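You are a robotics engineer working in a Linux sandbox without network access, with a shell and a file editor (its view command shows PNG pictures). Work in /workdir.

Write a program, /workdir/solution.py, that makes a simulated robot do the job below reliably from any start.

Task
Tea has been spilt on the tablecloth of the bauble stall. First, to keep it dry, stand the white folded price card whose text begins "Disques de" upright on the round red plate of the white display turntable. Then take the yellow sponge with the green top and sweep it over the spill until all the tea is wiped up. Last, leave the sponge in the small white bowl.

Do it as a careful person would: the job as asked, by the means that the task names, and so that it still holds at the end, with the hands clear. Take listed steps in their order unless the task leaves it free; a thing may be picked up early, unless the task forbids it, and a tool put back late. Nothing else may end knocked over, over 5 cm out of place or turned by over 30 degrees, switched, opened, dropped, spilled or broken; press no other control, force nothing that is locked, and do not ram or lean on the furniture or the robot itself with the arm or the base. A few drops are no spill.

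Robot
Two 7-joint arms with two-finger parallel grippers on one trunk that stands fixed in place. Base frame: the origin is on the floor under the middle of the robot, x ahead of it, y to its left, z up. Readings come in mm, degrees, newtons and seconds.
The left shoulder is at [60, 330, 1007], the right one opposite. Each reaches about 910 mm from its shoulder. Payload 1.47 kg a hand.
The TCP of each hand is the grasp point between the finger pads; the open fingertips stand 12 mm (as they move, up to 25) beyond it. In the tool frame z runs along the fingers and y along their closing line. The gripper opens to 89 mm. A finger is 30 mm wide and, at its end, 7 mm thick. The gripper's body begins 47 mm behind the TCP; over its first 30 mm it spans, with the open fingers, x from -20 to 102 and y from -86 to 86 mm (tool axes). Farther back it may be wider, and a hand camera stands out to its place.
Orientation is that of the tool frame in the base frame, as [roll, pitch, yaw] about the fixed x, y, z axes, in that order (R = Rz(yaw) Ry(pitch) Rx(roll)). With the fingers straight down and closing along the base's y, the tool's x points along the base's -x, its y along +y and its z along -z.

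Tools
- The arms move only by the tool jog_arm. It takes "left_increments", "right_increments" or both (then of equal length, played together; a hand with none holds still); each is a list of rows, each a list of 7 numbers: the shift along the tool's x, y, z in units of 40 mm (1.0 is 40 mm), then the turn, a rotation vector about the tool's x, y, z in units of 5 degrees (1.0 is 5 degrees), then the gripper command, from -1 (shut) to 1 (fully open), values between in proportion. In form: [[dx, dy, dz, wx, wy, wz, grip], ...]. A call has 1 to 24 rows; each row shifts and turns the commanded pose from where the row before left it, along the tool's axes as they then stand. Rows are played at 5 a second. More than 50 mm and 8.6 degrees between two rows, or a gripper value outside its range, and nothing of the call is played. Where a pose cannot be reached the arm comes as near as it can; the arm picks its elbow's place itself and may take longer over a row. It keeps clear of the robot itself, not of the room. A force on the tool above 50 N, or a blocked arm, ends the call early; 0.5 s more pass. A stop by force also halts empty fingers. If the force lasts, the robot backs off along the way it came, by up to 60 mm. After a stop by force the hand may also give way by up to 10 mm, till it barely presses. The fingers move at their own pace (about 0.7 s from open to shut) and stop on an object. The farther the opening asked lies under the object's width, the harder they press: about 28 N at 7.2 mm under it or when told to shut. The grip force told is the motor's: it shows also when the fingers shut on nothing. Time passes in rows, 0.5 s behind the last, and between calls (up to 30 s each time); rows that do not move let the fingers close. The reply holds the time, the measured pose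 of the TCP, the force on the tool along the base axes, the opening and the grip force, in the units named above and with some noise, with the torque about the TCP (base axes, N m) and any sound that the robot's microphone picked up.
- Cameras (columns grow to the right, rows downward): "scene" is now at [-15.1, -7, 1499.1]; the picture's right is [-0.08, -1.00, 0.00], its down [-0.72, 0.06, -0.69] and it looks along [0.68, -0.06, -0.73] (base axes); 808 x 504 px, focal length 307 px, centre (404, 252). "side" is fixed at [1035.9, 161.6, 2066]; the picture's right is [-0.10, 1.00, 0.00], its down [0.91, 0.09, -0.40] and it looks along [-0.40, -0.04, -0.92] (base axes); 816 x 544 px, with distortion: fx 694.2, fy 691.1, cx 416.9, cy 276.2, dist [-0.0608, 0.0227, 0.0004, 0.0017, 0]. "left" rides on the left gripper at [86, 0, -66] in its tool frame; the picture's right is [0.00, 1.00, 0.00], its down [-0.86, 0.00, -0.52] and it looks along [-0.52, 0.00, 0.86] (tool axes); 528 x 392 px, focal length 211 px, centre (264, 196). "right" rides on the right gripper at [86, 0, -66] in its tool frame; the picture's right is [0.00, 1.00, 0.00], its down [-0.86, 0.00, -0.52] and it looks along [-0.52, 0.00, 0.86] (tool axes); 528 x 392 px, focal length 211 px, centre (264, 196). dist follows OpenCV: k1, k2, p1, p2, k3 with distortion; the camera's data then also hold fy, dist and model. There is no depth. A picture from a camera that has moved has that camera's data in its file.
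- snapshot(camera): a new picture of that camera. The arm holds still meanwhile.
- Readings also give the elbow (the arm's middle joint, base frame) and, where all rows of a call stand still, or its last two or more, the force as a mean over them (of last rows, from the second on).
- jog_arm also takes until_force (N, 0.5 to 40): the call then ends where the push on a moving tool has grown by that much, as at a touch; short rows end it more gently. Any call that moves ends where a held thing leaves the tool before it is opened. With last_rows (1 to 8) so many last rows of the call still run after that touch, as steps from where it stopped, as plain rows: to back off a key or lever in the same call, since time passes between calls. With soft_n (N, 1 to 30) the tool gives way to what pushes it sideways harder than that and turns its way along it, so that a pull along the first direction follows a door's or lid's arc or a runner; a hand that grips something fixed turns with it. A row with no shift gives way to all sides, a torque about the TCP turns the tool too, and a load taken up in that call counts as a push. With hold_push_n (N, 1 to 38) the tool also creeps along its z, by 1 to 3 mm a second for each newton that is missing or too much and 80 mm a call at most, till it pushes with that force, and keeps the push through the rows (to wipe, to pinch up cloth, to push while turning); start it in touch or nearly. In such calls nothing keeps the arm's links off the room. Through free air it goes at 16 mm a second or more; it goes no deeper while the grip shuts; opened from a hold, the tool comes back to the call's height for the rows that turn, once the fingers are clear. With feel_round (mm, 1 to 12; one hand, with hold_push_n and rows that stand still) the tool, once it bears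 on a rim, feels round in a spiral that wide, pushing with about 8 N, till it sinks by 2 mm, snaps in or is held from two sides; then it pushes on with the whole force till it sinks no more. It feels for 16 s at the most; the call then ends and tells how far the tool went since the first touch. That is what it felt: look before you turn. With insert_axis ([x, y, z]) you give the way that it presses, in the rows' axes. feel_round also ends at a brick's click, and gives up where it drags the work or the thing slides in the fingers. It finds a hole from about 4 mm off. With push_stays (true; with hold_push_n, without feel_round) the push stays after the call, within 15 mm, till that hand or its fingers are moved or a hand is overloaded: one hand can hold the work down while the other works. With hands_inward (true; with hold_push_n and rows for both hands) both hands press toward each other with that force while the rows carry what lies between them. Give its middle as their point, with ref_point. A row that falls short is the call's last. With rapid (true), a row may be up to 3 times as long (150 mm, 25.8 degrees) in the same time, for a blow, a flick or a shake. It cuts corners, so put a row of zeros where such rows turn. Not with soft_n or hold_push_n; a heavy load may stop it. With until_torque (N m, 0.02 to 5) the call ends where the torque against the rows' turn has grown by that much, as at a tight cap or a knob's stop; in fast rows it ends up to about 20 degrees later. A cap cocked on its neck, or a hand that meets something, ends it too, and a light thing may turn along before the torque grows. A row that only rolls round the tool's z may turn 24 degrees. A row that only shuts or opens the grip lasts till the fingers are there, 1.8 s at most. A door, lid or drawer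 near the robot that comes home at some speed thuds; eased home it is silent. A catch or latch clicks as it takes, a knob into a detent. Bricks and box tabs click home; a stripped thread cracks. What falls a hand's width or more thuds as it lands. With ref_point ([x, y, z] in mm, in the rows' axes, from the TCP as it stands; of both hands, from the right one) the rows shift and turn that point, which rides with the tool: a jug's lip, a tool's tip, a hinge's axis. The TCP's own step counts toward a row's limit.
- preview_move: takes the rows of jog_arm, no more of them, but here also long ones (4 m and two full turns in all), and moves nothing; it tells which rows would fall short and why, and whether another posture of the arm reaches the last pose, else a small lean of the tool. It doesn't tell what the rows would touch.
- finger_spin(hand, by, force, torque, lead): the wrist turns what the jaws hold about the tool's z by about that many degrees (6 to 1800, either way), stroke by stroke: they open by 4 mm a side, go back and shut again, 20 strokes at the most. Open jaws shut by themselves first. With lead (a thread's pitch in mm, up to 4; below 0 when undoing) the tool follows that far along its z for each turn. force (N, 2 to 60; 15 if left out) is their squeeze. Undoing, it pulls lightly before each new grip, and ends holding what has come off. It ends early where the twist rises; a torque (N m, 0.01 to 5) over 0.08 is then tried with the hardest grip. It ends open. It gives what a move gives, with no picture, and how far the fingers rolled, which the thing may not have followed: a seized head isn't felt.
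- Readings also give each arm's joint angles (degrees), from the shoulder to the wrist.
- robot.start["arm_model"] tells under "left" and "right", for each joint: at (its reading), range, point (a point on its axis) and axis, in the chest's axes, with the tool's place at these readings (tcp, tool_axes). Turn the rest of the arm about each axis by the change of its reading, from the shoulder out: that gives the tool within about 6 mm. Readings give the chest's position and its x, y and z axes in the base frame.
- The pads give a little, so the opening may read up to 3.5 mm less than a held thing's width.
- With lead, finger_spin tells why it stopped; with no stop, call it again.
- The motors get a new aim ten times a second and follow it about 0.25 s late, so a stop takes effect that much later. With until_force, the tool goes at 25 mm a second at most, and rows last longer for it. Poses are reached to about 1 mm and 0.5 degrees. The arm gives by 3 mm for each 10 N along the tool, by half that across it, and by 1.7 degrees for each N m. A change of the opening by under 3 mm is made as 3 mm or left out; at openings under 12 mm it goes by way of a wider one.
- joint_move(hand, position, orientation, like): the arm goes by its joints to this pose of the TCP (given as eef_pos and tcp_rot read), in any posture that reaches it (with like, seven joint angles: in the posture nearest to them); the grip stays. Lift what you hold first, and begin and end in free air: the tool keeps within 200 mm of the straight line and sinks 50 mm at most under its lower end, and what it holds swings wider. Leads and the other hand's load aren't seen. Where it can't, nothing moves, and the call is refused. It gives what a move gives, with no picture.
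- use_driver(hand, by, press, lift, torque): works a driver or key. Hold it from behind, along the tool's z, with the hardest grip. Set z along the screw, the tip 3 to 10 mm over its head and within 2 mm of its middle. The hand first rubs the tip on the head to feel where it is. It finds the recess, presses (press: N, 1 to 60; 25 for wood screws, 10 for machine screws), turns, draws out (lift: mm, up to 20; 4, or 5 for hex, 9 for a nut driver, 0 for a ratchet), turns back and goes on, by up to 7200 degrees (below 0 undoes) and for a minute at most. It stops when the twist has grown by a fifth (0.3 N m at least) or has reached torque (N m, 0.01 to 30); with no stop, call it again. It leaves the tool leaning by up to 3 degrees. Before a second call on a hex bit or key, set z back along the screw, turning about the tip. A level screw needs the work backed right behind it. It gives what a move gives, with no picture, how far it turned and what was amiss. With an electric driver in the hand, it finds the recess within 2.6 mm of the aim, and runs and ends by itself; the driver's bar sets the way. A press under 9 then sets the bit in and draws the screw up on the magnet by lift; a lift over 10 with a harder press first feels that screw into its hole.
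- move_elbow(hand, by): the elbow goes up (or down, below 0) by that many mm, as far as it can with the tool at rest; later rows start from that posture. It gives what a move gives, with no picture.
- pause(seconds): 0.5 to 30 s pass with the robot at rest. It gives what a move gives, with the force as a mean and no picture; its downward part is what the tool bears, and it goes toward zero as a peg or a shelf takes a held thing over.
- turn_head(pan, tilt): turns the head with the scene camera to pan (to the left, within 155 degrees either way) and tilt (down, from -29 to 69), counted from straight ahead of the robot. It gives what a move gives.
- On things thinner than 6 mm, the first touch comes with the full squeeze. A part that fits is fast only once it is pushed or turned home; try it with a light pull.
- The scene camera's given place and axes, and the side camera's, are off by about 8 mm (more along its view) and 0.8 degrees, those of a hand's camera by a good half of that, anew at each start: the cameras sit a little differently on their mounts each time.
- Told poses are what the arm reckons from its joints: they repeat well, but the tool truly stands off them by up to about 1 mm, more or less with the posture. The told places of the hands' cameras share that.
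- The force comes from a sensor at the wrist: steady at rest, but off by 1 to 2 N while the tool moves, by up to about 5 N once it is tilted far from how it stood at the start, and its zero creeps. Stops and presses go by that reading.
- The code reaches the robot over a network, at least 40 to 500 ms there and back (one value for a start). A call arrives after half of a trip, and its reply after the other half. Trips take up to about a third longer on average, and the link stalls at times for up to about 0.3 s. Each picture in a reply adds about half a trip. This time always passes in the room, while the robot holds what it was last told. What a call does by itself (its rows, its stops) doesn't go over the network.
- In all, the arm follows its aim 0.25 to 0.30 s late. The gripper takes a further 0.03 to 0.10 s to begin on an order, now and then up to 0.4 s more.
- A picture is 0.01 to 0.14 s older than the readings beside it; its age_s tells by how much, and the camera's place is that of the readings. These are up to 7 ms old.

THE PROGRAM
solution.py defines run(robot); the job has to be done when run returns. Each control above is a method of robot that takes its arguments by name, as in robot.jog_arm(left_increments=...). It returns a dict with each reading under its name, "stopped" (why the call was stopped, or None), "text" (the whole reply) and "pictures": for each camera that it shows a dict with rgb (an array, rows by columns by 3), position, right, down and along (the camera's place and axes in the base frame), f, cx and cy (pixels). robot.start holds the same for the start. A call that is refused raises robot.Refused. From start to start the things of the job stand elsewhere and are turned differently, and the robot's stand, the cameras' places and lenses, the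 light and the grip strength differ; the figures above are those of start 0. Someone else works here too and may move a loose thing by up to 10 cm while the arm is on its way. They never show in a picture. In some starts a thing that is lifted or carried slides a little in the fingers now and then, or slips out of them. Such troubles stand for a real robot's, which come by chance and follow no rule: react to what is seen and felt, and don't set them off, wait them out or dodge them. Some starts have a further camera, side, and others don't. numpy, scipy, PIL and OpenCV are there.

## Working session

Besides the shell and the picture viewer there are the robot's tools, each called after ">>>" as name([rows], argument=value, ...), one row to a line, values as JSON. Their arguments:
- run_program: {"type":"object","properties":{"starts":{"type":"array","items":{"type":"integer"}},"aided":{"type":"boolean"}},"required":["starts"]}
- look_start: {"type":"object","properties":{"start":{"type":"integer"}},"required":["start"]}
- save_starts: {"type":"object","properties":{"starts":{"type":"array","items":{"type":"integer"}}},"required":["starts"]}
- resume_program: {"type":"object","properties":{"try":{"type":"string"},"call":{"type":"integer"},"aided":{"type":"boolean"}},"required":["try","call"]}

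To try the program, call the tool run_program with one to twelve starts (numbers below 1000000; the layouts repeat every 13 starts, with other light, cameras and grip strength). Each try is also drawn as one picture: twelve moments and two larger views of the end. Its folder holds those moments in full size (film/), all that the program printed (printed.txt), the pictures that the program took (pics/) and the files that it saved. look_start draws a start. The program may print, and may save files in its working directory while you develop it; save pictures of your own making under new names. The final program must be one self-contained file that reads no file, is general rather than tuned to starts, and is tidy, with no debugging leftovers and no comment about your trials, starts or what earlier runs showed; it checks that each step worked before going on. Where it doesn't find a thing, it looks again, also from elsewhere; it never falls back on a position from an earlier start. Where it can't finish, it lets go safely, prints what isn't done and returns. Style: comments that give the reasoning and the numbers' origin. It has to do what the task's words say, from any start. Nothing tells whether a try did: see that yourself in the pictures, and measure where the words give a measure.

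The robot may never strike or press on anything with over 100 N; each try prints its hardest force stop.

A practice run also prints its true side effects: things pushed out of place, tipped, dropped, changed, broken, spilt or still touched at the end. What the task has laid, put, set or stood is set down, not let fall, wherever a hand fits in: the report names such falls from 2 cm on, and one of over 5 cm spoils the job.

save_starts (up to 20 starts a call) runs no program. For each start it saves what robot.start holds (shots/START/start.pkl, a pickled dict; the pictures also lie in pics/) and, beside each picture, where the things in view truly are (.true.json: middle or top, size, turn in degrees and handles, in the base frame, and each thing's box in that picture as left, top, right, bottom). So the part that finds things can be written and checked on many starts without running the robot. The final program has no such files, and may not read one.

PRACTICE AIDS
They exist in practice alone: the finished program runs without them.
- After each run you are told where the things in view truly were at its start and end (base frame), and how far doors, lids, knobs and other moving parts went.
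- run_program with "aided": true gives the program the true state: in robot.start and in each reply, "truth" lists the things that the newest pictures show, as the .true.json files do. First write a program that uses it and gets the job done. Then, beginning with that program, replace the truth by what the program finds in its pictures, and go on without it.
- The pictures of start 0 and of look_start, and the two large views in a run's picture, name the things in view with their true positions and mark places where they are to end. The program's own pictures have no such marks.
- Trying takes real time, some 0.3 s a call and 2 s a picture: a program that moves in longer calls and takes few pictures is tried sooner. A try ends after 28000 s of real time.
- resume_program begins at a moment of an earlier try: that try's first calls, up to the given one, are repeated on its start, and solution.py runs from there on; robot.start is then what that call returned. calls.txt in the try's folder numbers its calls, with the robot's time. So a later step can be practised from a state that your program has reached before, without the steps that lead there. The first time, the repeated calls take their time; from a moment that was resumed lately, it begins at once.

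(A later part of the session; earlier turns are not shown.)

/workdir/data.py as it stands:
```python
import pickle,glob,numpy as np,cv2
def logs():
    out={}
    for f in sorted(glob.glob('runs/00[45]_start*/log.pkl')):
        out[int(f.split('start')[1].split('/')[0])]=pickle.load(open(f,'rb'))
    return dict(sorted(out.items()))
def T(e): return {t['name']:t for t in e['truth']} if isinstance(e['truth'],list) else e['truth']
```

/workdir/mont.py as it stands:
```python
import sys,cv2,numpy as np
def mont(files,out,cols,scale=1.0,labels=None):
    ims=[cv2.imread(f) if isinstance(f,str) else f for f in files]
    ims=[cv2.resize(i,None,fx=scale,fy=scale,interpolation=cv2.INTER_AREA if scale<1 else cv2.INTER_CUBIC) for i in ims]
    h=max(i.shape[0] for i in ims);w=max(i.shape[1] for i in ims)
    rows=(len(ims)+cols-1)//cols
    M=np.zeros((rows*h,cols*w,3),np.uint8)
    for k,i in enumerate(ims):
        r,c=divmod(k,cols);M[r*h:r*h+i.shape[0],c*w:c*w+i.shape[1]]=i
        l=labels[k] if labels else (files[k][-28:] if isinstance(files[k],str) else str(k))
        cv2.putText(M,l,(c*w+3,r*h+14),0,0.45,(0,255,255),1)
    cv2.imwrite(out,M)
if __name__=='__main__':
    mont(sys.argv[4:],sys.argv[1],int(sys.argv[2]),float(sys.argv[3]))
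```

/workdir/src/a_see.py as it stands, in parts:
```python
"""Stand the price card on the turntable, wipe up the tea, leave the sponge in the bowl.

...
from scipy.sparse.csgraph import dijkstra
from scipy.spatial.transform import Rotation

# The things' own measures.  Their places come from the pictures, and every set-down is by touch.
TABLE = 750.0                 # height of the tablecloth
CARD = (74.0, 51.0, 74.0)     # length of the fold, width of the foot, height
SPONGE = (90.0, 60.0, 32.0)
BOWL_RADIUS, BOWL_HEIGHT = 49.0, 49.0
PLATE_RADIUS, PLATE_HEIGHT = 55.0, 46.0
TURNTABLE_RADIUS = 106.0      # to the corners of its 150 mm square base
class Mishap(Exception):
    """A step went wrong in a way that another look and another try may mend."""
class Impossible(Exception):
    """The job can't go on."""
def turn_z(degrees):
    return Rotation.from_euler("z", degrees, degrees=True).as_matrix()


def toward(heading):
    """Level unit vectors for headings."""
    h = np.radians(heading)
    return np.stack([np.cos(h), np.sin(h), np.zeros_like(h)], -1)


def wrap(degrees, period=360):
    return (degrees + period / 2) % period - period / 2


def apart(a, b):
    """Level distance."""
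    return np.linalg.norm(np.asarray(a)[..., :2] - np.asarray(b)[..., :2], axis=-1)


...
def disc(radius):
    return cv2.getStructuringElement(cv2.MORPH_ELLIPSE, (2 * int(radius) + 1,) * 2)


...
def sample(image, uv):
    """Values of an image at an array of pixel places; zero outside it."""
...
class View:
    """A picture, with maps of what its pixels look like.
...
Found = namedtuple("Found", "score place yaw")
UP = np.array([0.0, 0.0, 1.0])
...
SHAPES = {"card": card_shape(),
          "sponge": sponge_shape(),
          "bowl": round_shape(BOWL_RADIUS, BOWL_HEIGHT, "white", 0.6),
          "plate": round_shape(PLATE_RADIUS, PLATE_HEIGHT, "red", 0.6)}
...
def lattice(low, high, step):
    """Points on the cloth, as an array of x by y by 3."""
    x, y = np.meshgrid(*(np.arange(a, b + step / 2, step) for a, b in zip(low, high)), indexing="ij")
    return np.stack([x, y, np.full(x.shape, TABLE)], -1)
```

View /workdir/view/m1.png

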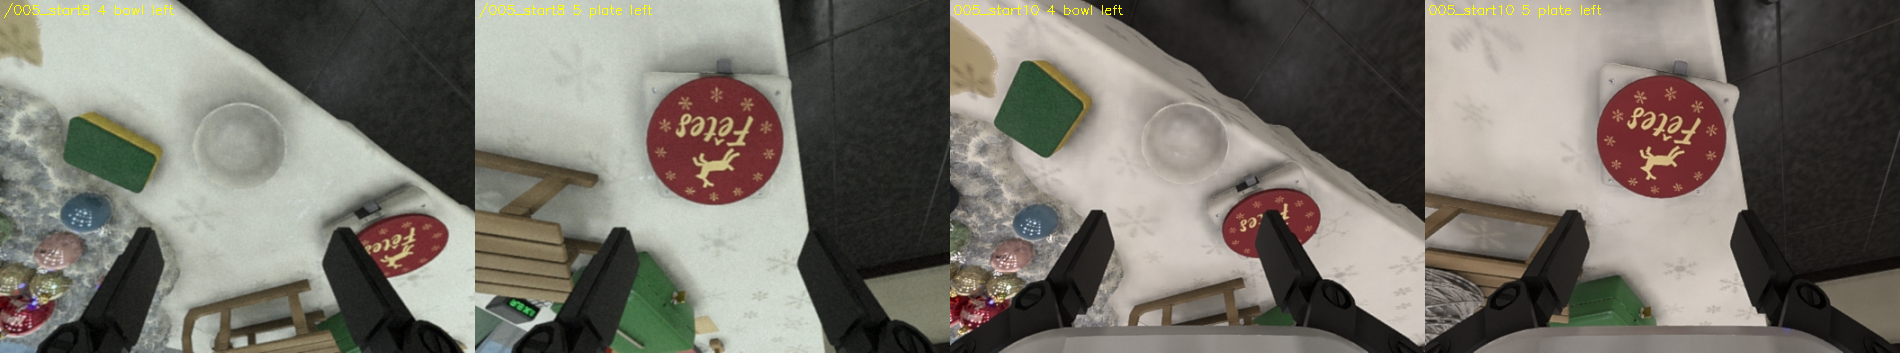

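```bash
cd /workdir && sed -i 's/BOWL_RADIUS, BOWL_HEIGHT = 49.0, 49.0/BOWL_RADIUS, BOWL_HEIGHT = 47.0, 49.0/; s/PLATE_RADIUS, PLATE_HEIGHT = 55.0, 46.0/PLATE_RADIUS, PLATE_HEIGHT = 72.5, 46.0/' src/a_see.py && cat > src/b_map.py <<'E'


def tea_in(view, near=None):
    """Points of the cloth that are wet: the largest puddle, or all that lie near a known one."""
    points = lattice((400, -600), (900, 600), 2)
    wet = view.at(view.tea, points) > 0.5
    # The sponge's yellow sides blur into the colour of tea.
    sponge = (view.surface["green"] > 0) | (view.surface["yellow"] > 0)
    sponge = cv2.morphologyEx(sponge.astype(np.uint8), cv2.MORPH_OPEN, disc(2))
    wet &= view.at(cv2.dilate(sponge, disc(4)), points) < 0.5
    wet = ndimage.binary_opening(wet, np.ones((2, 2)))
    if near is not None:
        return points[wet & near(points)]
    # Wood and jute have the colour of tea too, but don't lie in the midst of white cloth.
    cloth = view.at(view.cloth, points) > 0.5
    labels, _ = ndimage.label(ndimage.binary_fill_holes(ndimage.binary_closing(wet, disc(2))))
    sizes = np.bincount(labels.ravel())
    for label in 1 + np.argsort(-sizes[1:])[:6]:
        away = ndimage.distance_transform_edt(labels != label)
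        if sizes[label] > 100 and cloth[(away > 3) & (away < 8)].mean() > 0.4:
            return points[labels == label]
    return np.zeros((0, 3))


class Stall:
    """A map of the table from above: bare cloth, the spill, the job's things, other wares."""

    LOW, HIGH, CELL = (350.0, -600.0), (900.0, 750.0), 5.0

    def __init__(self, views):
        self.points = lattice(self.LOW, self.HIGH, self.CELL)
        self.things = {}
        self.spill = np.zeros(self.points.shape[:2], bool)
        # What stands on a spot hides it from every view, so one clear view shows it bare.
        cloth = np.any([view.at(view.cloth, self.points) > 0.5 for view in views], 0)
        cloth = ndimage.binary_opening(ndimage.binary_closing(cloth, disc(1)), disc(3))
        outline = np.zeros(cloth.shape, np.uint8)
        if not cloth.any():
            raise Mishap("no tablecloth is in view")
        cv2.fillConvexPoly(outline, cv2.convexHull(cv2.findNonZero(cloth.astype(np.uint8))), 1)
        self.floor = (outline.cumsum(0) == 0) & outline.any(0)
        self.wares = ~cloth & ~self.floor

    def at(self, grid, points):
        return sample(grid, (points[..., 1::-1] - self.LOW[::-1]) / self.CELL)

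    def distance(self, cells):
        return ndimage.distance_transform_edt(~cells) * self.CELL

    def footprint(self, name, margin=0.0):
        _, place, yaw = self.things[name]
        if name in ("bowl", "plate"):
            radius = BOWL_RADIUS + 3 if name == "bowl" else TURNTABLE_RADIUS
            return apart(self.points, place) < radius + margin
        size = np.array(CARD if name == "card" else SPONGE)
        return (abs((self.points - place) @ turn_z(yaw))[..., :2] < size[:2] / 2 + margin).all(2)

    def note(self, name, found):
        """Enter a thing.  At its first place, what wasn't cloth is it and its shadow."""
        first = name not in self.things
        self.things[name] = found
        if first:
            self.wares &= ~self.footprint(name, 25)

    def note_spill(self, tea):
        cells = np.rint((tea[:, :2] - self.LOW) / self.CELL).astype(int)
        self.spill[cells[:, 0], cells[:, 1]] = True
        self.wares &= self.distance(self.spill) > 10

    def heights(self, without):
        """How far things stand above the cloth, leaving out the one in hand.

        The pictures have no depth, so other wares are taken to rise with the distance from bare
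        cloth, up to the 10 cm of the largest baubles: flat things and the blanket's hem stay low.
        """
        heights = np.clip(1.5 * self.distance(~self.wares) - 15, 10, 105) * self.wares
        tall = {"card": CARD[2], "sponge": SPONGE[2], "bowl": BOWL_HEIGHT, "plate": PLATE_HEIGHT}
        for name, found in self.things.items():
            if name != without:
                top = found.place[2] - TABLE + tall[name]
                heights = np.maximum(heights, top * self.footprint(name))
        return heights.astype(np.float32)

    def places(self, near=None, within=np.inf):
        """Where a thing may stand: on the table or, if that is known, on the plate."""
        places = self.points[(self.distance(self.floor) > 15)]
        if near is not None:
            places = places[apart(places, near) < within]
        if "plate" in self.things:
            places[apart(places, self.things["plate"].place) < PLATE_RADIUS, 2] += PLATE_HEIGHT
        return places

    def room(self, without):
        """The distance from each spot to the nearest that isn't bare, dry cloth."""
        return self.distance((self.heights(without) > 0) | self.spill | self.floor)

    def way(self, name, start, end):
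        """Points for the foot of a carried thing: low, and over what it can best slip onto."""
        heights = self.heights(name)
        # Half the diagonal of the card or the sponge, and a little for the cameras' error.
        below = disc((50 if name == "card" else 60) / self.CELL)
        # On bare cloth a thing lands as it was held; on other things it topples; off the
        # table's edge it is lost.
        harm = 1 + 3 * self.spill + np.where(heights > 0, 10 + heights / 3, 0) + 200 * self.floor
        harm = cv2.filter2D(harm.astype(np.float32), -1, below / below.sum()).ravel()
        index = np.arange(heights.size).reshape(heights.shape)
        links = []
        for step in ((0, 1), (1, 0), (1, 1), (1, -1), (1, 2), (1, -2), (2, 1), (2, -1)):
            a = index[2:-2, 2:-2].ravel()
            b = a + step[0] * index.shape[1] + step[1]
            links.append((np.hypot(*step) * (harm[a] + harm[b]), a, b))
        costs, a, b = map(np.concatenate, zip(*links))
        graph = sparse.csr_matrix((costs, (a, b)), (index.size,) * 2)
        first, cell = (apart(self.points, p).argmin() for p in (start, end))
        before = dijkstra(graph, directed=False, indices=first, return_predecessors=True)[1]
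        cells = [cell]
        while before[cells[-1]] >= 0:
            cells.append(before[cells[-1]])
        way = np.vstack([start, self.points.reshape(-1, 3)[cells[-2:0:-1]], end])
        way[1:-1] = ndimage.uniform_filter1d(way, 5, axis=0, mode="nearest")[1:-1]
        # 15 mm over what lies beneath: a thing may have slid several millimetres in the fingers.
        clear = self.at(cv2.dilate(heights, below), way) + 15
        ramps = clear - 0.6 * apart(way[:, None], way)
        way[:, 2] = TABLE + ramps.max(1)
        return way
E
cat > src/c_arm.py <<'E'


# ---------------------------------------------------------------------------------------- arms

SHOULDER = {"left": np.array([60.0, 330.0, 1007.0]), "right": np.array([60.0, -330.0, 1007.0])}
FINGERTIP = 23.6   # beyond the TCP when the fingers are nearly shut
CLEAR = TABLE + 165   # at this height of the TCP the fingertips pass over the card on the plate


def pose_at(point, heading, lean):
    """Poses from points, headings and leans that broadcast against each other."""
    return np.stack(np.broadcast_arrays(*np.moveaxis(point, -1, 0), heading, lean), -1)


def tool_axes(pose):
    """The tool's x, y and z as the rows of a matrix."""
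    ahead, lean = toward(pose[..., 3]), np.radians(pose[..., 4:])
    return np.stack([ahead * np.cos(lean) + UP * np.sin(lean), np.cross(ahead, UP),
                     ahead * np.sin(lean) - UP * np.cos(lean)], -2)


def bearing(side, point):
    out = point[..., :3] - SHOULDER[side]
    return np.degrees(np.arctan2(out[..., 1], out[..., 0]))


def strain(side, pose):
    """How hard a pose is for the arm: 0 at ease, 1 near a limit, infinite beyond it.

    By the arm model the wrist joint lies 247 mm behind the TCP and 76 mm to the shoulder's side
    of the tool's axis, and at most 649 mm from the shoulder.  The last joint ends where the
    camera faces the shoulder; the elbow's swing shifts that by up to 40 degrees.
    """
    fingers = tool_axes(pose)[..., 2, :]
    wrist = pose[..., :3] - 247 * fingers - SHOULDER[side]
    along = (wrist * fingers).sum(-1)
    reach = np.hypot(along, np.linalg.norm(np.cross(wrist, fingers), axis=-1) - 76)
    twist = abs(wrap(pose[..., 3] - bearing(side, pose)))
    lean = abs(pose[..., 4])
    cost = (np.maximum(reach - 560, 0) / 70) ** 2 + (twist / 130) ** 2 + (lean / 60) ** 2
    return np.where((reach < 632) & (twist + lean < 125), cost, np.inf)


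def clash(stall, heights, pose, opening):
    """By how many millimetres the hand, at its worst point, would dip into things on the map."""
    finger = opening / 2 + 7
    hull = np.array([(x, s * y, z) for s in (1, -1) for x, y, z in (
        (15, finger, 20), (-15, finger, 20), (15, finger + 15, -12), (-15, finger + 15, -12),
        (20, 86, -47), (-20, 86, -47), (-20, 25, -47), (60, 45, -47), (102, 25, -47),
        (-45, 25, -120), (-45, 25, -170))])
    points = pose[..., None, :3] + hull @ tool_axes(pose)
    under = stall.at(heights, points)
    return np.where(under > 1, under + TABLE + 5 - points[..., 2], 0).max(-1).clip(0)


class Hand:
    """One arm, moved through poses."""

    def __init__(self, robot, side):
        self.robot, self.side = robot, side
        self.readings = robot.start
        self.opening = 89.0

    def read(self, name):
        return self.readings[f"{self.side}_{name}"]

    def rotation(self):
        return Rotation.from_euler("xyz", self.read("tcp_rot"), degrees=True).as_matrix()

    def pose(self):
        """The measured pose.  The last joint tells on which turn the heading is, so that going
        straight from one heading to another never leads through that joint's stop."""
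        point, (_, across, fingers) = np.array(self.read("eef_pos")), self.rotation().T
        heading = np.degrees(np.arctan2(across[0], -across[1]))
        lean = np.degrees(np.arctan2(fingers @ toward(heading), -fingers[2]))
        last_joint = self.read("joint angles")[6] * (1 if self.side == "left" else -1)
        roughly = bearing(self.side, point) + last_joint
        return pose_at(point, roughly + wrap(heading - roughly), lean)

    def play(self, rows, **options):
        self.readings = self.robot.jog_arm(**{f"{self.side}_increments": rows}, **options)
        return self.readings["stopped"]

    def follow(self, poses, step=40.0, **options):
        """Go through the poses, step mm or 7 degrees a row.  Returns why it stopped, if it did."""
        poses = np.vstack([self.pose(), poses])
        poses[1:, 3] = wrap(poses[1:, 3])
        legs = np.diff(poses, axis=0)
        length = np.maximum(np.linalg.norm(legs[:, :3], axis=1) / step,
                            np.linalg.norm(legs[:, 3:], axis=1) / 7)
        marks = np.append(0, np.cumsum(length + 1e-6))
        stops = np.linspace(0, marks[-1], int(np.ceil(marks[-1])) + 1)[1:]
        targets = np.stack([np.interp(stops, marks, column) for column in poses.T], 1)
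        for first in range(0, len(targets), 24):
            point, axes, rows = np.array(self.read("eef_pos")), self.rotation().T, []
            for target in targets[first:first + 24]:
                turn = Rotation.from_matrix(axes @ tool_axes(target).T).as_rotvec(degrees=True)
                rows.append([*(axes @ (target[:3] - point) / 40).tolist(), *(turn / 5).tolist(),
                             self.opening / 44.5 - 1])
                point, axes = target[:3], tool_axes(target)
            stopped = self.play(rows, **options)
            if stopped:
                return stopped
            miss = self.pose() - target
            if np.linalg.norm(miss[:3]) > 8 or abs(wrap(miss[3:])).max() > 5:
                raise Mishap(f"the {self.side} arm fell short")
        return None

    def go(self, poses, **options):
        stopped = self.follow(poses, **options)
        if stopped:
            raise Mishap(stopped)

    def shift(self, by, **options):
        return self.follow([self.pose() + np.append(by, (0, 0))], **options)

    def travel(self, pose):
        """With an empty hand: up, across above everything, and down."""
        start = self.pose()
        if apart(start, pose) < 25 and abs(start - pose)[3:].max() < 25:
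            return self.go([pose])
        over = [np.array([*p[:2], max(p[2], CLEAR), *p[3:]]) for p in (start, pose)]
        if over[0][2] > start[2] + 3:
            self.go(over[:1])
        return self.go([over[1], pose])

    def grip(self, opening):
        """Three still rows give the fingers the 0.7 s that they need."""
        self.opening = float(opening)
        self.play([[0.0] * 6 + [self.opening / 44.5 - 1]] * 3)

    def holds(self):
        return self.read("grasp_force") > 1.2

    def look(self):
        return View(self.robot.snapshot(camera=self.side)["pictures"][self.side])

    def look_down(self, point, height):
        """A picture from that height over the cloth.  The camera is set 31 degrees toward the
        fingers, so with this lean it looks straight down, from 40 mm ahead of the TCP and 101
        above it.  The point comes to lie a little to the side that the fingers don't hide."""
        heading = bearing(self.side, point)
        tcp = np.append(point[:2], TABLE + height - 101) - (40 + 0.2 * height) * toward(heading)
        self.travel(pose_at(tcp, heading, 31.0))
        return self.look()

    def park(self):
        """Aside and above the table's level, out of the other arm's way."""
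        out = 1 if self.side == "left" else -1
        rest = np.array([410.0, out * 530.0, TABLE + 280, out * 20.0, 0.0])
        if abs(self.pose() - rest).max() > 10:
            self.travel(rest)
E
cat > src/d_job.py <<'E'


# ----------------------------------------------------------------------------------------- job

# How a thing is taken: the height of the fingertips over its foot, and the openings for coming
# down around it and for holding it.  The fingertips meet the card's leaves 35 mm under the fold,
# where they are 24 mm apart; 8 mm less presses with some 6 N, half of what would crease it.
# The sponge is held across its width, squashed by 14 mm, with the fingertips clear of the cloth.
Grasp = namedtuple("Grasp", "tips open shut")
GRASP = {"card": Grasp(39.0, 62.0, 16.0), "sponge": Grasp(8.0, 89.0, 46.0)}
LEANS = np.arange(0.0, 46.0, 5.0)
HEADINGS = np.arange(-180.0, 180.0, 10.0)
BOWL_TILT = 40.0


def holding(name, foot, heading, lean):
    """The hand's pose when it holds the thing with its foot at that point.  The fingers are
    30 mm wide, so the corner of a leaning one reaches lower."""
    tilt = np.radians(lean)
    rise = GRASP[name].tips + FINGERTIP * np.cos(tilt) + 15 * np.sin(abs(tilt))
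    return pose_at(foot + np.multiply.outer(rise, UP), heading, lean)


def raised(pose, by):
    return pose + np.array([0, 0, by, 0, 0])


class Job:
    def __init__(self, robot):
        self.robot = robot
        self.hands = {side: Hand(robot, side) for side in ("right", "left")}
        self.stall = None
        self.tea = None

    # Looking

    def use(self, side):
        """That hand, with the other one out of its way."""
        for other in self.hands.values():
            if other.side != side:
                other.park()
        return self.hands[side]

    def survey(self, attempt):
        """Pictures of the whole front of the stall; each attempt has other viewpoints."""
        height, forward = ((340, 0), (400, 70), (300, -30))[attempt % 3]
        spots = (("left", 130), ("left", 430), ("right", -60), ("right", -340))
        return [self.use(side).look_down(np.array([590.0 + forward, y, TABLE]), height)
                for side, y in spots]

    def places_for(self, name, near=None, within=np.inf):
        places = self.stall.places(near, within)
        # The white sides of the bowl and of the turntable mustn't pass for the card.
        for other, found in self.stall.things.items():
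            on_table = places[:, 2] == TABLE
            if other == "plate" and name != other:
                places = places[~on_table | (apart(places, found.place) > PLATE_RADIUS + 20)]
            if other == "bowl" and name == "card":
                places = places[apart(places, found.place) > BOWL_RADIUS + 10]
        if name in ("plate", "bowl"):
            places[:, 2] = TABLE
        return places

    def spot(self, name, views, near=None, within=np.inf):
        """Enter the thing in the map if the pictures show it."""
        found = fit(views, SHAPES[name], self.places_for(name, near, within))
        if found.score < SHAPES[name].least:
            return None
        self.stall.note(name, found)
        return found

    def take_stock(self):
        for attempt in range(3):
            views = self.survey(attempt)
            if self.stall is None:
                self.stall = Stall(views)
            for name in ("plate", "sponge", "bowl", "card"):
                if name not in self.stall.things:
                    self.spot(name, views)
            if self.tea is None:
                tea = max((tea_in(view) for view in views), key=len)
                if len(tea):
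                    self.tea = tea
                    self.stall.note_spill(tea)
            missing = [name for name in SHAPES if name not in self.stall.things]
            if not missing and self.tea is not None:
                return
        raise Impossible(f"not found: {', '.join(missing) or 'the spill'}")

    def find(self, name, near):
        """Look for a thing from two sides of where it should be, and then everywhere."""
        hand = self.use("left" if near[1] > 0 else "right")
        views = [hand.look_down(near + (0, y, 0), 270) for y in (-70, 70)]
        found = self.spot(name, views, near, 160)
        for attempt in range(2):
            found = found or self.spot(name, self.survey(attempt))
        if not found:
            raise Impossible(f"the {name} isn't to be seen")
        return found

    # Planning

    def effort(self, name, side, pose):
        """The cost of a pose that holds the thing, or is about to, and of the way up from it."""
        dip = clash(self.stall, self.stall.heights(name), pose, GRASP[name].open)
        return np.maximum(strain(side, pose), strain(side, raised(pose, 50))) + dip / 10

    def easiest(self, name, side, poses):
        poses = poses.reshape(-1, 5)
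        costs = self.effort(name, side, poses)
        return costs.min(), poses[costs.argmin()]

    def plan(self, name, cost_of_rest):
        """Choose the hand and the grip: (side, pose of the grasp, pose of a stop or None).

        The hand must lean the same way at the grasp as at the goal, and neither arm reaches
        the whole stall.  So it may be best, or the only way, to stand the thing on bare cloth
        first, turned to suit the hand that takes it on from there.
        """
        _, place, yaw = self.stall.things[name]
        ends = np.array([0.0, 180.0])
        rest = {side: np.array([cost_of_rest(side, lean) for lean in LEANS]) for side in self.hands}
        grasps = holding(name, place, wrap(yaw + ends)[:, None], LEANS)
        taking = {side: self.effort(name, side, grasps) for side in self.hands}
        plans = []
        for side in self.hands:
            total = taking[side] + rest[side]
            plans.append((total.min(), side, grasps.reshape(-1, 5)[total.argmin()], None))

        room = self.stall.room(name)[::2, ::2]
        spots, room = self.stall.points[::2, ::2][room > 30], room[room > 30]
        spots, room = np.vstack([spots, place]), np.append(room, 40)
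        crowding = (np.maximum(65 - room, 0) / 20) ** 2 + apart(spots, place) / 300
        keep = np.argsort(crowding)[:250]
        spots, crowding = spots[keep], crowding[keep]
        stops = holding(name, spots[:, None, None], HEADINGS[:, None], LEANS)
        setting = {side: self.effort(name, side, stops) for side in self.hands}
        onward = np.min([(setting[side] + rest[side]).min(2) for side in self.hands], 0)
        onward = np.minimum(onward, np.roll(onward, len(HEADINGS) // 2, 1))
        for side in self.hands:
            # The 2 stands for the chances of a mishap that one more grasp brings.
            total = 2 + taking[side].min(0) + setting[side] + (onward.T + crowding).T[..., None]
            best = np.unravel_index(total.argmin(), total.shape)
            grasp = grasps[taking[side][:, best[2]].argmin(), best[2]]
            plans.append((total.min(), side, grasp, stops[best]))
        cost, *plan = min(plans, key=lambda p: p[0])
        if not np.isfinite(cost):
            raise Impossible(f"no hand can bring the {name} where it has to go")
        return plan

    # Handling

    def take(self, name, cost_of_rest):
        """Take the thing in a grip that suits the rest of the step; returns the hand."""
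        for _ in range(10):
            side, grasp, stop = self.plan(name, cost_of_rest)
            hand, before = self.use(side), self.stall.things[name]
            hand.opening = GRASP[name].open
            hand.travel(raised(grasp, 55))
            # Someone may have moved it meanwhile, by up to 10 cm.
            found = self.spot(name, [hand.look()], before.place, 130)
            if not found:
                self.find(name, before.place)
                continue
            turned = wrap(found.yaw - grasp[3], 180)
            if apart(found.place, grasp) > 12 or abs(turned) > 10:
                continue
            grasp = holding(name, found.place, grasp[3] + turned, grasp[4])
            hand.go([raised(grasp, 45)])
            hand.go([grasp], step=6, until_force=4)
            if name == "card":
                hand.grip(30)   # the last stretch is then slow enough not to strike it
            hand.grip(GRASP[name].shut)
            if not hand.holds():
                hand.grip(GRASP[name].shut)
            if not hand.holds():
                raise Mishap(f"the fingers closed beside the {name}")
            if stop is None:
                return hand
            self.carry(hand, name, stop)
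            self.set_down(hand, name, stop)
        raise Mishap(f"the {name} could not be taken")

    def carry(self, hand, name, goal):
        """Bring what the hand holds to just above a pose in which it would stand."""
        start = hand.pose()
        way = self.stall.way(name, start[:3], goal[:3])
        headings = np.linspace(start[3], wrap(goal[3]), len(way))
        poses = holding(name, way, headings, goal[4])
        for _ in range(3):   # the hand, too, has to clear things
            poses[:, 2] += clash(self.stall, self.stall.heights(name), poses, hand.opening)
        hand.go(poses[:1], step=15)
        hand.go(poses, step=25)
        if not hand.holds():
            raise Mishap(f"the {name} slipped out of the fingers")

    def touch_down(self, hand, pose, force):
        """Lower the hand until what it holds bears on something, at about that pose's height."""
        if hand.pose()[2] > pose[2] + 18:
            hand.go([raised(pose, 15)], step=15)
        stopped = hand.follow([raised(pose, -8)], step=2, until_force=force)
        if not stopped or not hand.holds():
            raise Mishap("nothing bore on the hand where it was lowered")

    def set_down(self, hand, name, pose):
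        self.touch_down(hand, pose, 2)
        hand.grip(GRASP[name].open)
        hand.shift(55 * UP, step=20)
        place = pose[:3] - holding(name, np.zeros(3), 0.0, pose[4])[:3]
        self.stall.note(name, Found(1.0, place, pose[3]))

    def let_go(self):
        """Set down whatever is still held, where it is, and lift the hands clear."""
        for hand in self.hands.values():
            hand.readings = self.robot.pause(seconds=0.5)
            low = hand.pose()[2] < CLEAR - 20
            if hand.holds():
                hand.shift((TABLE + 25 - hand.pose()[2]) * UP, step=2, until_force=2)
            if low:
                hand.grip(max(hand.read("opening") + 25, 62))
                hand.shift((CLEAR - hand.pose()[2]) * UP, step=20)

    def persist(self, name, step):
        """Repeat a step until it tells that it worked."""
        for _ in range(12):
            try:
                if step():
                    return
            except Mishap as mishap:
                print(f"Looking again: {mishap}"[:110])
                lowest = min((hand.pose() for hand in self.hands.values()), key=lambda p: p[2])
                self.let_go()
                self.find(name, lowest[:3])
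        raise Impossible(f"too many mishaps with the {name}")

    # The steps

    def over_plate(self, side, lean):
        top = self.stall.things["plate"].place + PLATE_HEIGHT * UP
        return self.easiest("card", side, holding("card", top, HEADINGS, lean))

    def card_is_on_plate(self):
        """Upright, as the fitted shape is, and with its whole foot on the plate."""
        card, plate = (self.stall.things[name].place for name in ("card", "plate"))
        return card[2] > TABLE and apart(card, plate) < PLATE_RADIUS - np.hypot(*CARD[:2]) / 2 - 7

    def stand_card(self):
        if not self.card_is_on_plate():
            hand = self.take("card", lambda side, lean: self.over_plate(side, lean)[0])
            goal = self.over_plate(hand.side, hand.pose()[4])[1]
            self.carry(hand, "card", goal)
            self.set_down(hand, "card", goal)
            self.find("plate", goal[:3])
            self.find("card", goal[:3])
        return self.card_is_on_plate()

    def strokes(self, side, lean):
        """The best set of strokes over the tea: (cost, a pair of poses for each stroke).

        The sponge goes sideways, so that the fingers push it rather than drag it.  Each stroke
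        runs on past the tea as far as the bowl, the wares and the table's edge allow.
        """
        heights = self.stall.heights("sponge")
        taken = np.where(self.stall.wares, heights > 40, heights > 0)
        inland = self.stall.distance(self.stall.floor)
        half = np.array([SPONGE[0] / 2, SPONGE[1] / 2, 0])
        outline = half * [(u, v, 0) for u in (-1, -0.5, 0, 0.5, 1) for v in (-1, 0, 1)]
        best = np.inf, []
        for heading in HEADINGS[::2]:
            turn = turn_z(heading)
            tea = self.tea @ turn
            low, high = tea.min(0), tea.max(0)
            # The sponge's ends overhang the tea by 12 mm, and the lanes overlap by half.
            spare = max((high - low)[0] / 2 + 12 - half[0], 0)
            lanes = (low + high)[0] / 2 + np.linspace(-spare, spare, int(np.ceil(spare / 22)) + 1)
            along = np.arange(low[1] - 15, high[1] + 20, 5)
            cost, strokes, left = 0.0, [], np.ones(len(tea), bool)
            for lane in lanes:
                feet = np.array([(lane, y, TABLE) for y in along]) @ turn.T
                poses = holding("sponge", feet, heading, lean)
                strains = strain(side, poses)
                free = (np.isfinite(strains) & (self.stall.at(inland, feet) > 20)
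                        & (clash(self.stall, heights, poses, 48) < 8)
                        & (self.stall.at(taken, feet[:, None] + outline @ turn.T).max(1) < 0.5))
                runs = ndimage.label(free)[0]
                if free.sum() < 3:
                    continue
                run = np.flatnonzero(runs == np.bincount(runs[free]).argmax())
                strokes.append(poses[run[[0, -1]]])
                cost = max(cost, strains[run].max() + 1 - len(run) / len(along))
                left &= ((abs(tea[:, 0] - lane) > half[0] - 5)
                         | (tea[:, 1] < along[run[0]] - half[1] + 8)
                         | (tea[:, 1] > along[run[-1]] + half[1] - 8))
            if strokes and left.mean() < 0.5:
                best = min(best, (cost + 20 * left.mean(), strokes), key=lambda b: b[0])
        return best

    def in_bowl(self, side, lean):
        """The sponge is longer than the bowl is wide, so it goes in with one end down."""
        bowl = self.stall.things["bowl"].place
        options = []
        for tilt in (BOWL_TILT, -BOWL_TILT):
            if -15 <= lean + tilt <= 55:
                options.append(pose_at(bowl + 70 * UP, HEADINGS, lean + tilt))
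        if not options:
            return np.inf, None
        poses = np.concatenate(options)
        costs = self.effort("sponge", side, poses)
        return costs.min(), poses[costs.argmin()]

    def sponge_in_hand(self, cost_of_rest):
        for hand in self.hands.values():
            if hand.holds():
                return hand
        return self.take("sponge", cost_of_rest)

    def wipe(self):
        hand = self.sponge_in_hand(
            lambda side, lean: self.strokes(side, lean)[0] + min(self.in_bowl(side, lean)[0], 4))
        self.lean = hand.pose()[4]
        strokes = self.strokes(hand.side, self.lean)[1]
        if not strokes:
            raise Impossible("the rest of the tea is out of the sponge's reach")
        self.carry(hand, "sponge", strokes[0][0])
        self.touch_down(hand, strokes[0][0], 3)
        sunk = hand.pose()[2] - 1.5 - strokes[0][0][2]
        for stroke in strokes:
            hand.go(raised(stroke[[0, 1, 0]], sunk), step=12)
        out = 1 if hand.side == "left" else -1
        middle = self.tea.mean(0)
        self.carry(hand, "sponge", holding("sponge", middle + (0, out * 200, 0), hand.pose()[3], self.lean))
        other = self.hands["right" if hand.side == "left" else "left"]
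        view = other.look_down(middle - (0, out * 70, 0), 260)
        near = self.stall.distance(self.stall.spill) < 25
        self.tea = tea_in(view, lambda points: self.stall.at(near, points) > 0.5)
        self.spot("bowl", [view], self.stall.things["bowl"].place, 130)
        other.park()
        print("tea left", len(self.tea))
        return len(self.tea) < 5

    def leave_sponge(self):
        hand = self.sponge_in_hand(lambda side, lean: self.in_bowl(side, lean)[0])
        lean = hand.pose()[4]
        goal = self.in_bowl(hand.side, round(lean / 5) * 5)[1]
        level = goal.copy()
        level[4] = lean
        self.carry(hand, "sponge", level)
        hand.go([raised(goal, 35)], step=15)
        hand.follow([raised(goal, -35)], step=2, until_force=2)
        hand.grip(70)
        hand.shift(-60 * tool_axes(goal)[2], step=15)
        hand.look_down(goal[:3], 260)
        return True


def run(robot):
    job = Job(robot)
    steps = [("stand the card on the turntable", "card", job.stand_card),
             ("wipe up the tea", "sponge", job.wipe),
             ("leave the sponge in the bowl", "sponge", job.leave_sponge)]
    try:
        job.take_stock()
        while steps:
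            job.persist(*steps[0][1:])
            steps.pop(0)
        print("Done.")
    except (Impossible, Mishap, robot.Refused) as trouble:
        print(f"Stopped: {trouble}. Not done: {'; '.join(step[0] for step in steps)}.")
        job.let_go()
E
cat > src/z_debug.py <<'E'


# ======================= development only =======================
import pickle as _pk, traceback as _tb, time as _time
_LOG=open('moves.txt','w'); _PICS=[]; _TR={}
_N={'card':'christmas disc price card','sponge':'sponge','bowl':'weighing bowl','plate':'turntable'}
def _log(*a): print(*a,file=_LOG,flush=True)
def _short():
    o=[]
    for k,n in _N.items():
        if n in _TR:
            t=_TR[n]; o.append(f"{k[0]}{[int(v) for v in t.get('centre',t.get('top'))]}"+(f"y{t.get('yaw')}t{t.get('tilt')}" if k=='card' else ''))
    return ' '.join(o).replace(', ',',')
class _Spy:
    def __init__(s,r): s._r=r; s.start=r.start; s.Refused=r.Refused; s.n=0
    def __getattr__(s,name):
        def call(**kw):
            r=getattr(s._r,name)(**kw); s.n+=1
            for t in r.get('truth') or []: _TR[t['name']]=t
            if name=='snapshot':
                _PICS.append(dict(n=s.n,hand=kw['camera'],pic=r['pictures'][kw['camera']],truth=dict(_TR),fits=[])); _log(s.n,'snap',kw['camera'],'pic',len(_PICS)-1,_short())
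            elif name=='jog_arm':
                h='left' if 'left_increments' in kw else 'right'
                o={k:v for k,v in kw.items() if 'incr' not in k}
                _log(s.n,f"t{r['t']}",h[0],len(kw[h+'_increments']),o or '',*[str(r[h+'_'+k]).replace(' ','') for k in('eef_pos','tcp_rot','force','opening','grasp_force')],'q',str([int(v) for v in r[h+'_joint angles']]).replace(' ',''),(r['stopped'] or '')[:70],_short() if r[h+'_grasp_force']>1 or r['stopped'] else '')
            else: _log(s.n,name,kw)
            return r
        return call
_fit=fit
def fit(views,shape,places):
    t0=_time.process_time(); f=_fit(views,shape,places); k=[k for k,v in SHAPES.items() if v is shape]; k=k[0] if k else 'other'; e=''
    if _N.get(k) in _TR and f.place is not None:
        t=_TR[_N[k]]; e=f"err {np.round(f.place[:2]-t.get('centre',t.get('top'))[:2],1)}"+(f" {wrap(f.yaw-t['yaw'],180):.1f}" if k=='card' else '')
    _log('   fit',k,len(views),f"{f.score:.2f}",f.place,f"{f.yaw:.1f}",e,f"{_time.process_time()-t0:.1f}s")
    if _PICS: _PICS[-1]['fits'].append((k,len(views),tuple(f)))
    return f
_plan=Job.plan
def _p(s,name,c):
    r=_plan(s,name,c); _log('   plan',name,r[0],np.round(r[1]),None if r[2] is None else np.round(r[2])); return r
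Job.plan=_p
_run=run
_print=print
def print(*a,**k):
    _print(*a,**k)
    if 'file' not in k: _log('>>',*a)
def run(robot):
    try: _run(_Spy(robot))
    except Exception: _print(_tb.format_exc()[-900:])
    _pk.dump(_PICS,open('log.pkl','wb'))
E
cat > build.sh <<'E'
#!/bin/bash
cd /workdir; cat src/a_see.py src/b_map.py src/c_arm.py src/d_job.py > core.py
if [ "$1" = final ]; then cp core.py solution.py; else cat core.py src/z_debug.py $@ > solution.py; fi
python3 -m py_compile solution.py
E
chmod +x build.sh; ./build.sh
cat > t6.py <<'E'
from data import *
import core as S,time
from mont import mont
L=logs();ims=[];lab=[]
class R: start={}
for s,l in L.items():
    V=[S.View(e['pic']) for e in l[:4]]; j=S.Job(R); j.survey=lambda a:V; t0=time.time()
    try: j.take_stock()
    except Exception as e: print(s,e); continue
    t1=time.time(); st=j.stall
    p=j.plan('card',lambda sd,ln:j.over_plate(sd,ln)[0]); t2=time.time()
    q=j.plan('sponge',lambda sd,ln:j.strokes(sd,ln)[0]+min(j.in_bowl(sd,ln)[0],4)); t3=time.time()
    f=lambda p:f"{p[0]} {p[1].round().astype(int)} {None if p[2] is None else p[2].round().astype(int)}"
    print(s,len(j.tea),f(p),'|',f(q),f"{t1-t0:.0f} {t2-t1:.0f} {t3-t2:.0f}s")
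    H=st.heights(None); im=np.dstack([255-2*H]*3).clip(0,255).astype(np.uint8); im[st.floor]=(90,40,40); im[st.spill]=(60,180,220)
    im=cv2.resize(im[::-1,::-1],None,fx=2,fy=2,interpolation=cv2.INTER_NEAREST)
    px=lambda P:(int((750-P[1])/2.5)+1,int((900-P[0])/2.5)+1)
    a=p[1][:3] if p[2] is None else p[2][:3]
    for P in st.way('card',a,st.things['plate'].place): cv2.circle(im,px(P),1,(0,0,255) if P[2]>770 else (0,160,0),-1)
    cv2.circle(im,px(a),18,(255,0,0),1)
    for k in j.strokes(q[0],q[1][4])[1]: cv2.line(im,px(k[0]),px(k[1]),(255,0,255),1)
    ims.append(im);lab.append(str(s))
mont(ims,'view/m1.png',3,1,lab)
E
export OMP_NUM_THREADS=1 OPENBLAS_NUM_THREADS=1; python3 t6.py
```

```text
0 1631 right [ 593 -244  813   22    0] [ 540 -230  813  -30    0] | left [731 152 786  31  30] None 7 0 1s
1 1434 left [ 518 -236  816  -59   20] None | left [714 200 786 -99  25] None 6 0 1s
2 1667 left [ 462 -222  816  -92   15] None | right [470 103 782   6   0] None 7 0 1s
3 1634 right [ 524 -344  817  -46   35] None | right [614 -30 782 -29   0] None 6 0 1s
4 1589 left [ 523 -218  817    3   25] None | right [585  43 782  52   0] None 7 0 1s
5 1578 right [ 614 -302  817  -56   40] None | left [588 -48 786  -2  30] None 7 0 1s
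6 1428 left [ 466 -214  816 -108   15] None | right [502  36 782  30   0] None 6 0 1s
7 1447 right [ 553 -318  813   74    0] [ 540 -280  813  -40    0] | right [612 -43 782 -14   0] None 6 0 1s
8 1474 left [ 560 -280  817  -83   35] None | left [705  25 786 -93  30] None 6 0 1s
9 1666 left [ 527 -254  817  -82   25] None | right [615 -10 783  29   5] None 7 0 1s
10 1539 left [ 562 -310  817  -56   40] None | left [573 -15 786 -16  25] None 6 0 1s
11 1524 left [ 560 -249  817  -20   30] None | right [532  -7 782  90   0] None 6 0 1s
12 1476 left [ 518 -300  817  -88   35] None | right [507  30 782  15   0] None 8 0 1s
```

View /workdir/view/m1.png

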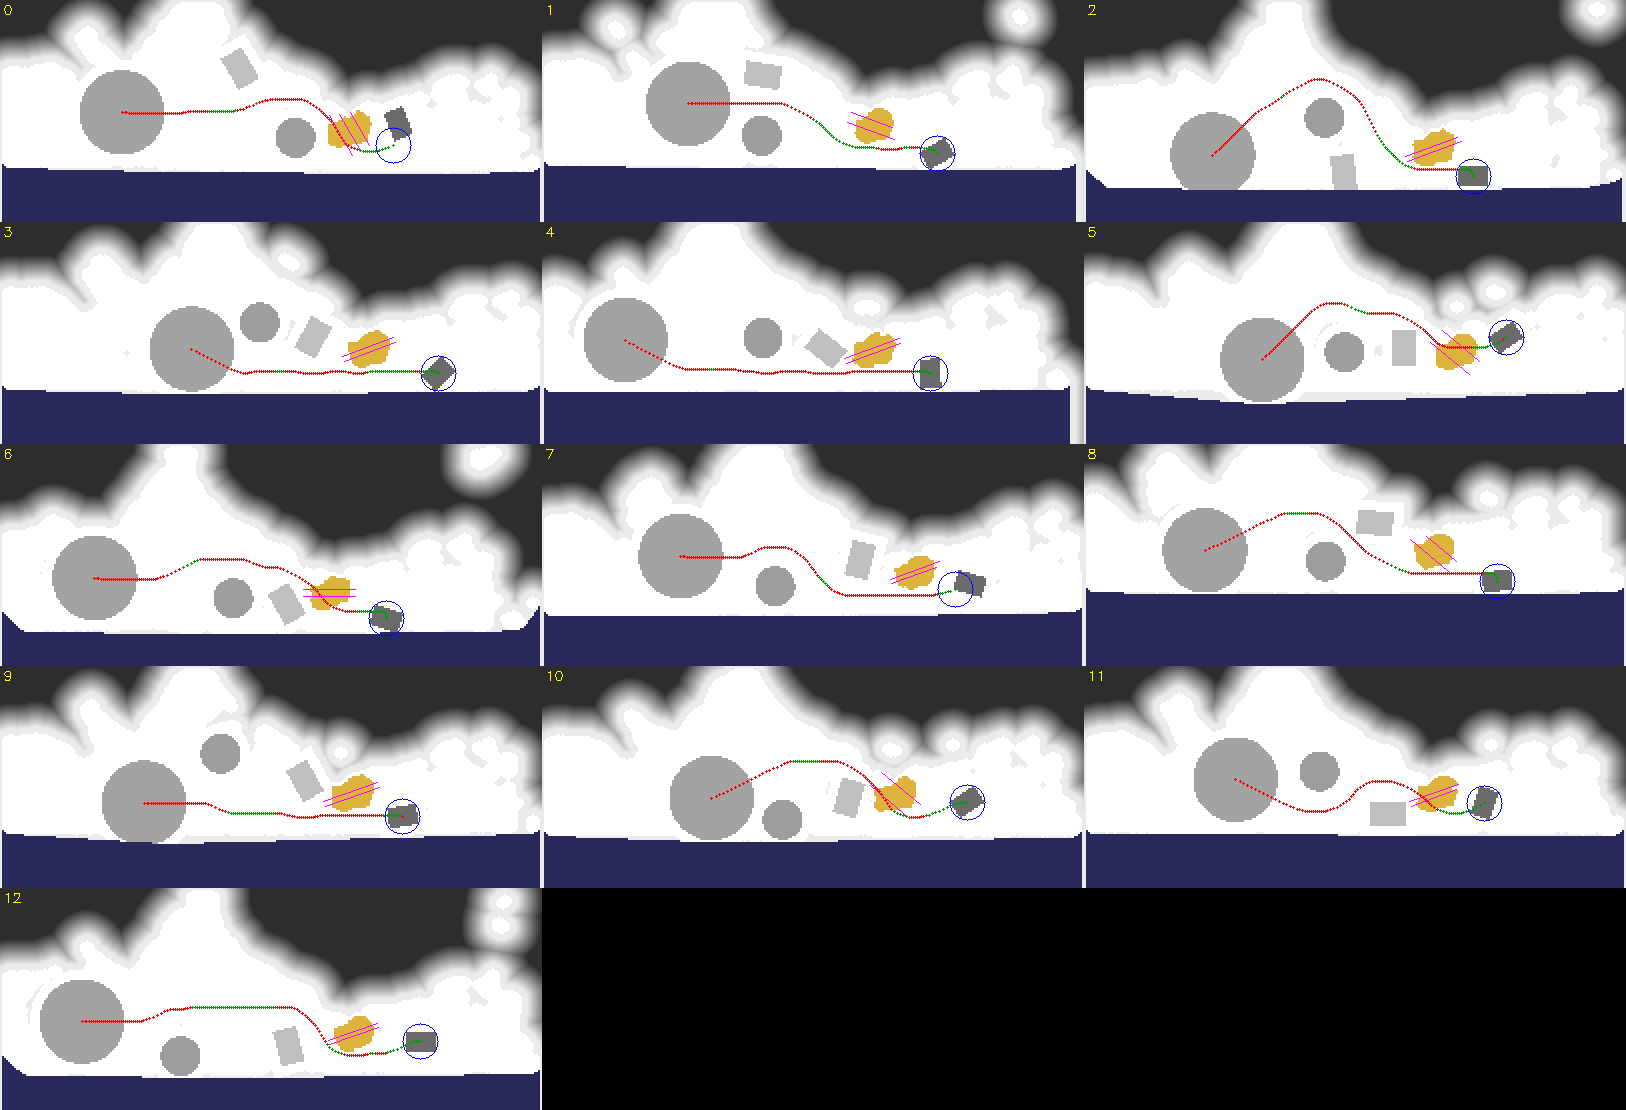

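```bash
cd /workdir && python3 - <<'E'
s=open('src/b_map.py').read()
a=s.index("        outline = np.zeros(cloth.shape"); b=s.index("    def at(self, grid")
s=s[:a]+'''        columns = cloth.any(0)
        if columns.sum() < 50:
            raise Impossible("no tablecloth is in view")
        # The table's front edge: a line through where the cloth begins, whatever hides parts of it.
        x, y = self.points[..., 0], self.points[..., 1]
        slope, front = siegelslopes(x[cloth.argmax(0)[columns], 0], y[0, columns])
        self.inland = (x - front - slope * y + self.CELL).astype(np.float32)
        self.wares = ~cloth & (self.inland > 15)

'''+s[b:]
s=s.replace("self.points[(self.distance(self.floor) > 15)]","self.points[self.inland > 12]")
s=s.replace("return self.distance((self.heights(without) > 0) | self.spill | self.floor)","return np.minimum(self.distance((self.heights(without) > 0) | self.spill), self.inland)")
s=s.replace("harm = 1 + 3 * self.spill + np.where(heights > 0, 10 + heights / 3, 0) + 200 * self.floor","harm = (1 + 3 * self.spill + np.where(heights > 0, 10 + heights / 3, 0)\n                + 100 * np.exp(-np.maximum(self.inland, 0) / 8))")
open('src/b_map.py','w').write(s)
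s=open('src/a_see.py').read()
s=s.replace("from scipy.spatial.transform import Rotation\n","from scipy.spatial.transform import Rotation\nfrom scipy.stats import siegelslopes\n")
open('src/a_see.py','w').write(s)
s=open('src/d_job.py').read()
s=s.replace("        inland = self.stall.distance(self.stall.floor)\n","").replace("self.stall.at(inland, feet)","self.stall.at(self.stall.inland, feet)")
open('src/d_job.py','w').write(s)
E
sed -i 's/im\[st.floor\]/im[st.inland<0]/' t6.py; ./build.sh
```

```text
(no output)
```

>>> run_program(starts=[4,0], aided=true)

```text
start 4: the program ran to its end; ended at 114 s after 49 calls; force stops 0; side effects: sponge was laid on the spill, not wiped over it; picture: runs/007_start4/film.png
truly, at the start (base frame, mm): christmas disc price card middle [522.0, -217.0, 787.0], turned 3.0 degrees; turntable top [612.0, 540.0, 796.0], turned 4.0 degrees; sponge middle [585.0, 44.0, 766.0]; weighing bowl middle [614.0, 200.0, 774.0], turned 169.0 degrees; bauble middle [741.0, -47.0, 814.0], turned -27.0 degrees; bauble cap middle [757.0, -15.0, 823.0], turned -27.0 degrees; acrylic disc middle [644.0, -287.0, 751.0], turned -52.0 degrees; acrylic disc middle [567.0, -353.0, 751.0], turned -60.0 degrees; bauble middle [753.0, -223.0, 790.0], turned -33.0 degrees; bauble middle [770.0, -153.0, 787.0], turned -32.0 degrees; bauble cap middle [773.0, -193.0, 797.0], turned -33.0 degrees; bauble cap middle [788.0, -123.0, 794.0], turned -32.0 degrees; wooden peg middle [463.0, -413.0, 746.0], turned -90.0 degrees; bauble middle [749.0, 70.0, 786.0], turned -25.0 degrees; turntable switch middle [611.0, 458.0, 767.0], slid to 0.0 (shut 0.0, open 14.0); bauble cap middle [776.0, -273.0, 795.0], turned -36.0 degrees
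truly, at the end (base frame, mm): christmas disc price card middle [611.0, 538.0, 833.0], turned 21.0 degrees; turntable top [612.0, 540.0, 796.0], turned 5.0 degrees; sponge middle [585.0, 44.0, 766.0]; weighing bowl middle [614.0, 200.0, 774.0], turned 169.0 degrees; acrylic disc middle [567.0, -353.0, 751.0], turned -60.0 degrees; turntable plate middle [612.0, 540.0, 792.0], turned to 0.3 degrees (shut 0.0, open 360.0); acrylic disc middle [644.0, -287.0, 751.0], turned -52.0 degrees; wooden peg middle [463.0, -413.0, 746.0], turned -90.0 degrees; acrylic disc middle [600.0, -456.0, 751.0], turned -70.0 degrees; display turntable middle [612.0, 540.0, 768.0], turned 4.0 degrees; acrylic disc middle [669.0, -391.0, 751.0], turned -62.0 degrees; turntable switch middle [611.0, 458.0, 767.0], slid to 0.0 (shut 0.0, open 14.0); bauble middle [754.0, -303.0, 789.0], turned -36.0 degrees; bauble cap middle [643.0, -580.0, 830.0], turned -56.0 degrees; bauble cap middle [776.0, -273.0, 795.0], turned -36.0 degrees; bauble middle [753.0, -223.0, 790.0], turned -33.0 degrees
truly, parts that move: turntable switch slides from 0 (shut) to 14 (open) mm: 0 at the start, 0 to 0 on the way, 0 at the end; turntable plate turns from 0 (shut) to 360 (open) degrees: 0 at the start, 0 to 0.3 on the way, 0.3 at the end; cash box key turns from 0 (shut) to 90 (open) degrees: 0 at the start, 0 to 0 on the way, 0 at the end; cash box lid turns from 0 (shut) to 105 (open) degrees: -0 at the start, -0 to -0 on the way, -0 at the end
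Stopped: the plate isn't to be seen. Not done: stand the card on the turntable; wipe up the tea; leave the sponge in the bowl.

start 0: the program ran to its end; ended at 140 s after 61 calls; force stops 0; side effects: sponge was laid on the spill, not wiped over it; picture: runs/007_start0/film.png
truly, at the start (base frame, mm): christmas disc price card middle [600.0, -243.0, 787.0], turned -159.0 degrees; turntable top [621.0, 458.0, 796.0], turned -103.0 degrees; sponge middle [730.0, 152.0, 766.0]; weighing bowl middle [565.0, 11.0, 774.0], turned -149.0 degrees; turntable switch middle [543.0, 483.0, 767.0], slid to 0.0 (shut 0.0, open 14.0); turntable plate middle [621.0, 458.0, 792.0], turned to 0.0 degrees (shut 0.0, open 360.0); display turntable middle [621.0, 458.0, 768.0], turned -103.0 degrees
truly, at the end (base frame, mm): christmas disc price card middle [621.0, 459.0, 833.0], turned -172.0 degrees; turntable top [621.0, 458.0, 796.0], turned -103.0 degrees; sponge middle [730.0, 152.0, 766.0]; weighing bowl middle [565.0, 11.0, 774.0], turned -149.0 degrees; turntable switch middle [543.0, 483.0, 767.0], slid to 0.0 (shut 0.0, open 14.0); acrylic disc middle [567.0, -403.0, 751.0], turned -60.0 degrees; acrylic disc middle [644.0, -337.0, 751.0], turned -52.0 degrees; turntable plate middle [621.0, 458.0, 792.0], turned to 0.0 degrees (shut 0.0, open 360.0); bauble middle [754.0, -353.0, 789.0], turned -36.0 degrees; wooden peg middle [463.0, -463.0, 746.0], turned -90.0 degrees; acrylic disc middle [669.0, -441.0, 751.0], turned -62.0 degrees; bauble middle [753.0, -273.0, 790.0], turned -33.0 degrees; display turntable middle [621.0, 458.0, 768.0], turned -103.0 degrees; bauble cap middle [776.0, -323.0, 795.0], turned -36.0 degrees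; acrylic disc middle [600.0, -506.0, 751.0], turned -70.0 degrees; bauble cap middle [811.0, -334.0, 831.0], turned -41.0 degrees
truly, parts that move: turntable switch slides from 0 (shut) to 14 (open) mm: 0 at the start, 0 to 0 on the way, 0 at the end; turntable plate turns from 0 (shut) to 360 (open) degrees: 0 at the start, 0 to 0.1 on the way, 0 at the end; cash box key turns from 0 (shut) to 90 (open) degrees: 0 at the start, 0 to 0 on the way, 0 at the end
Stopped: the plate isn't to be seen. Not done: stand the card on the turntable; wipe up the tea; leave the sponge in the bowl.
```

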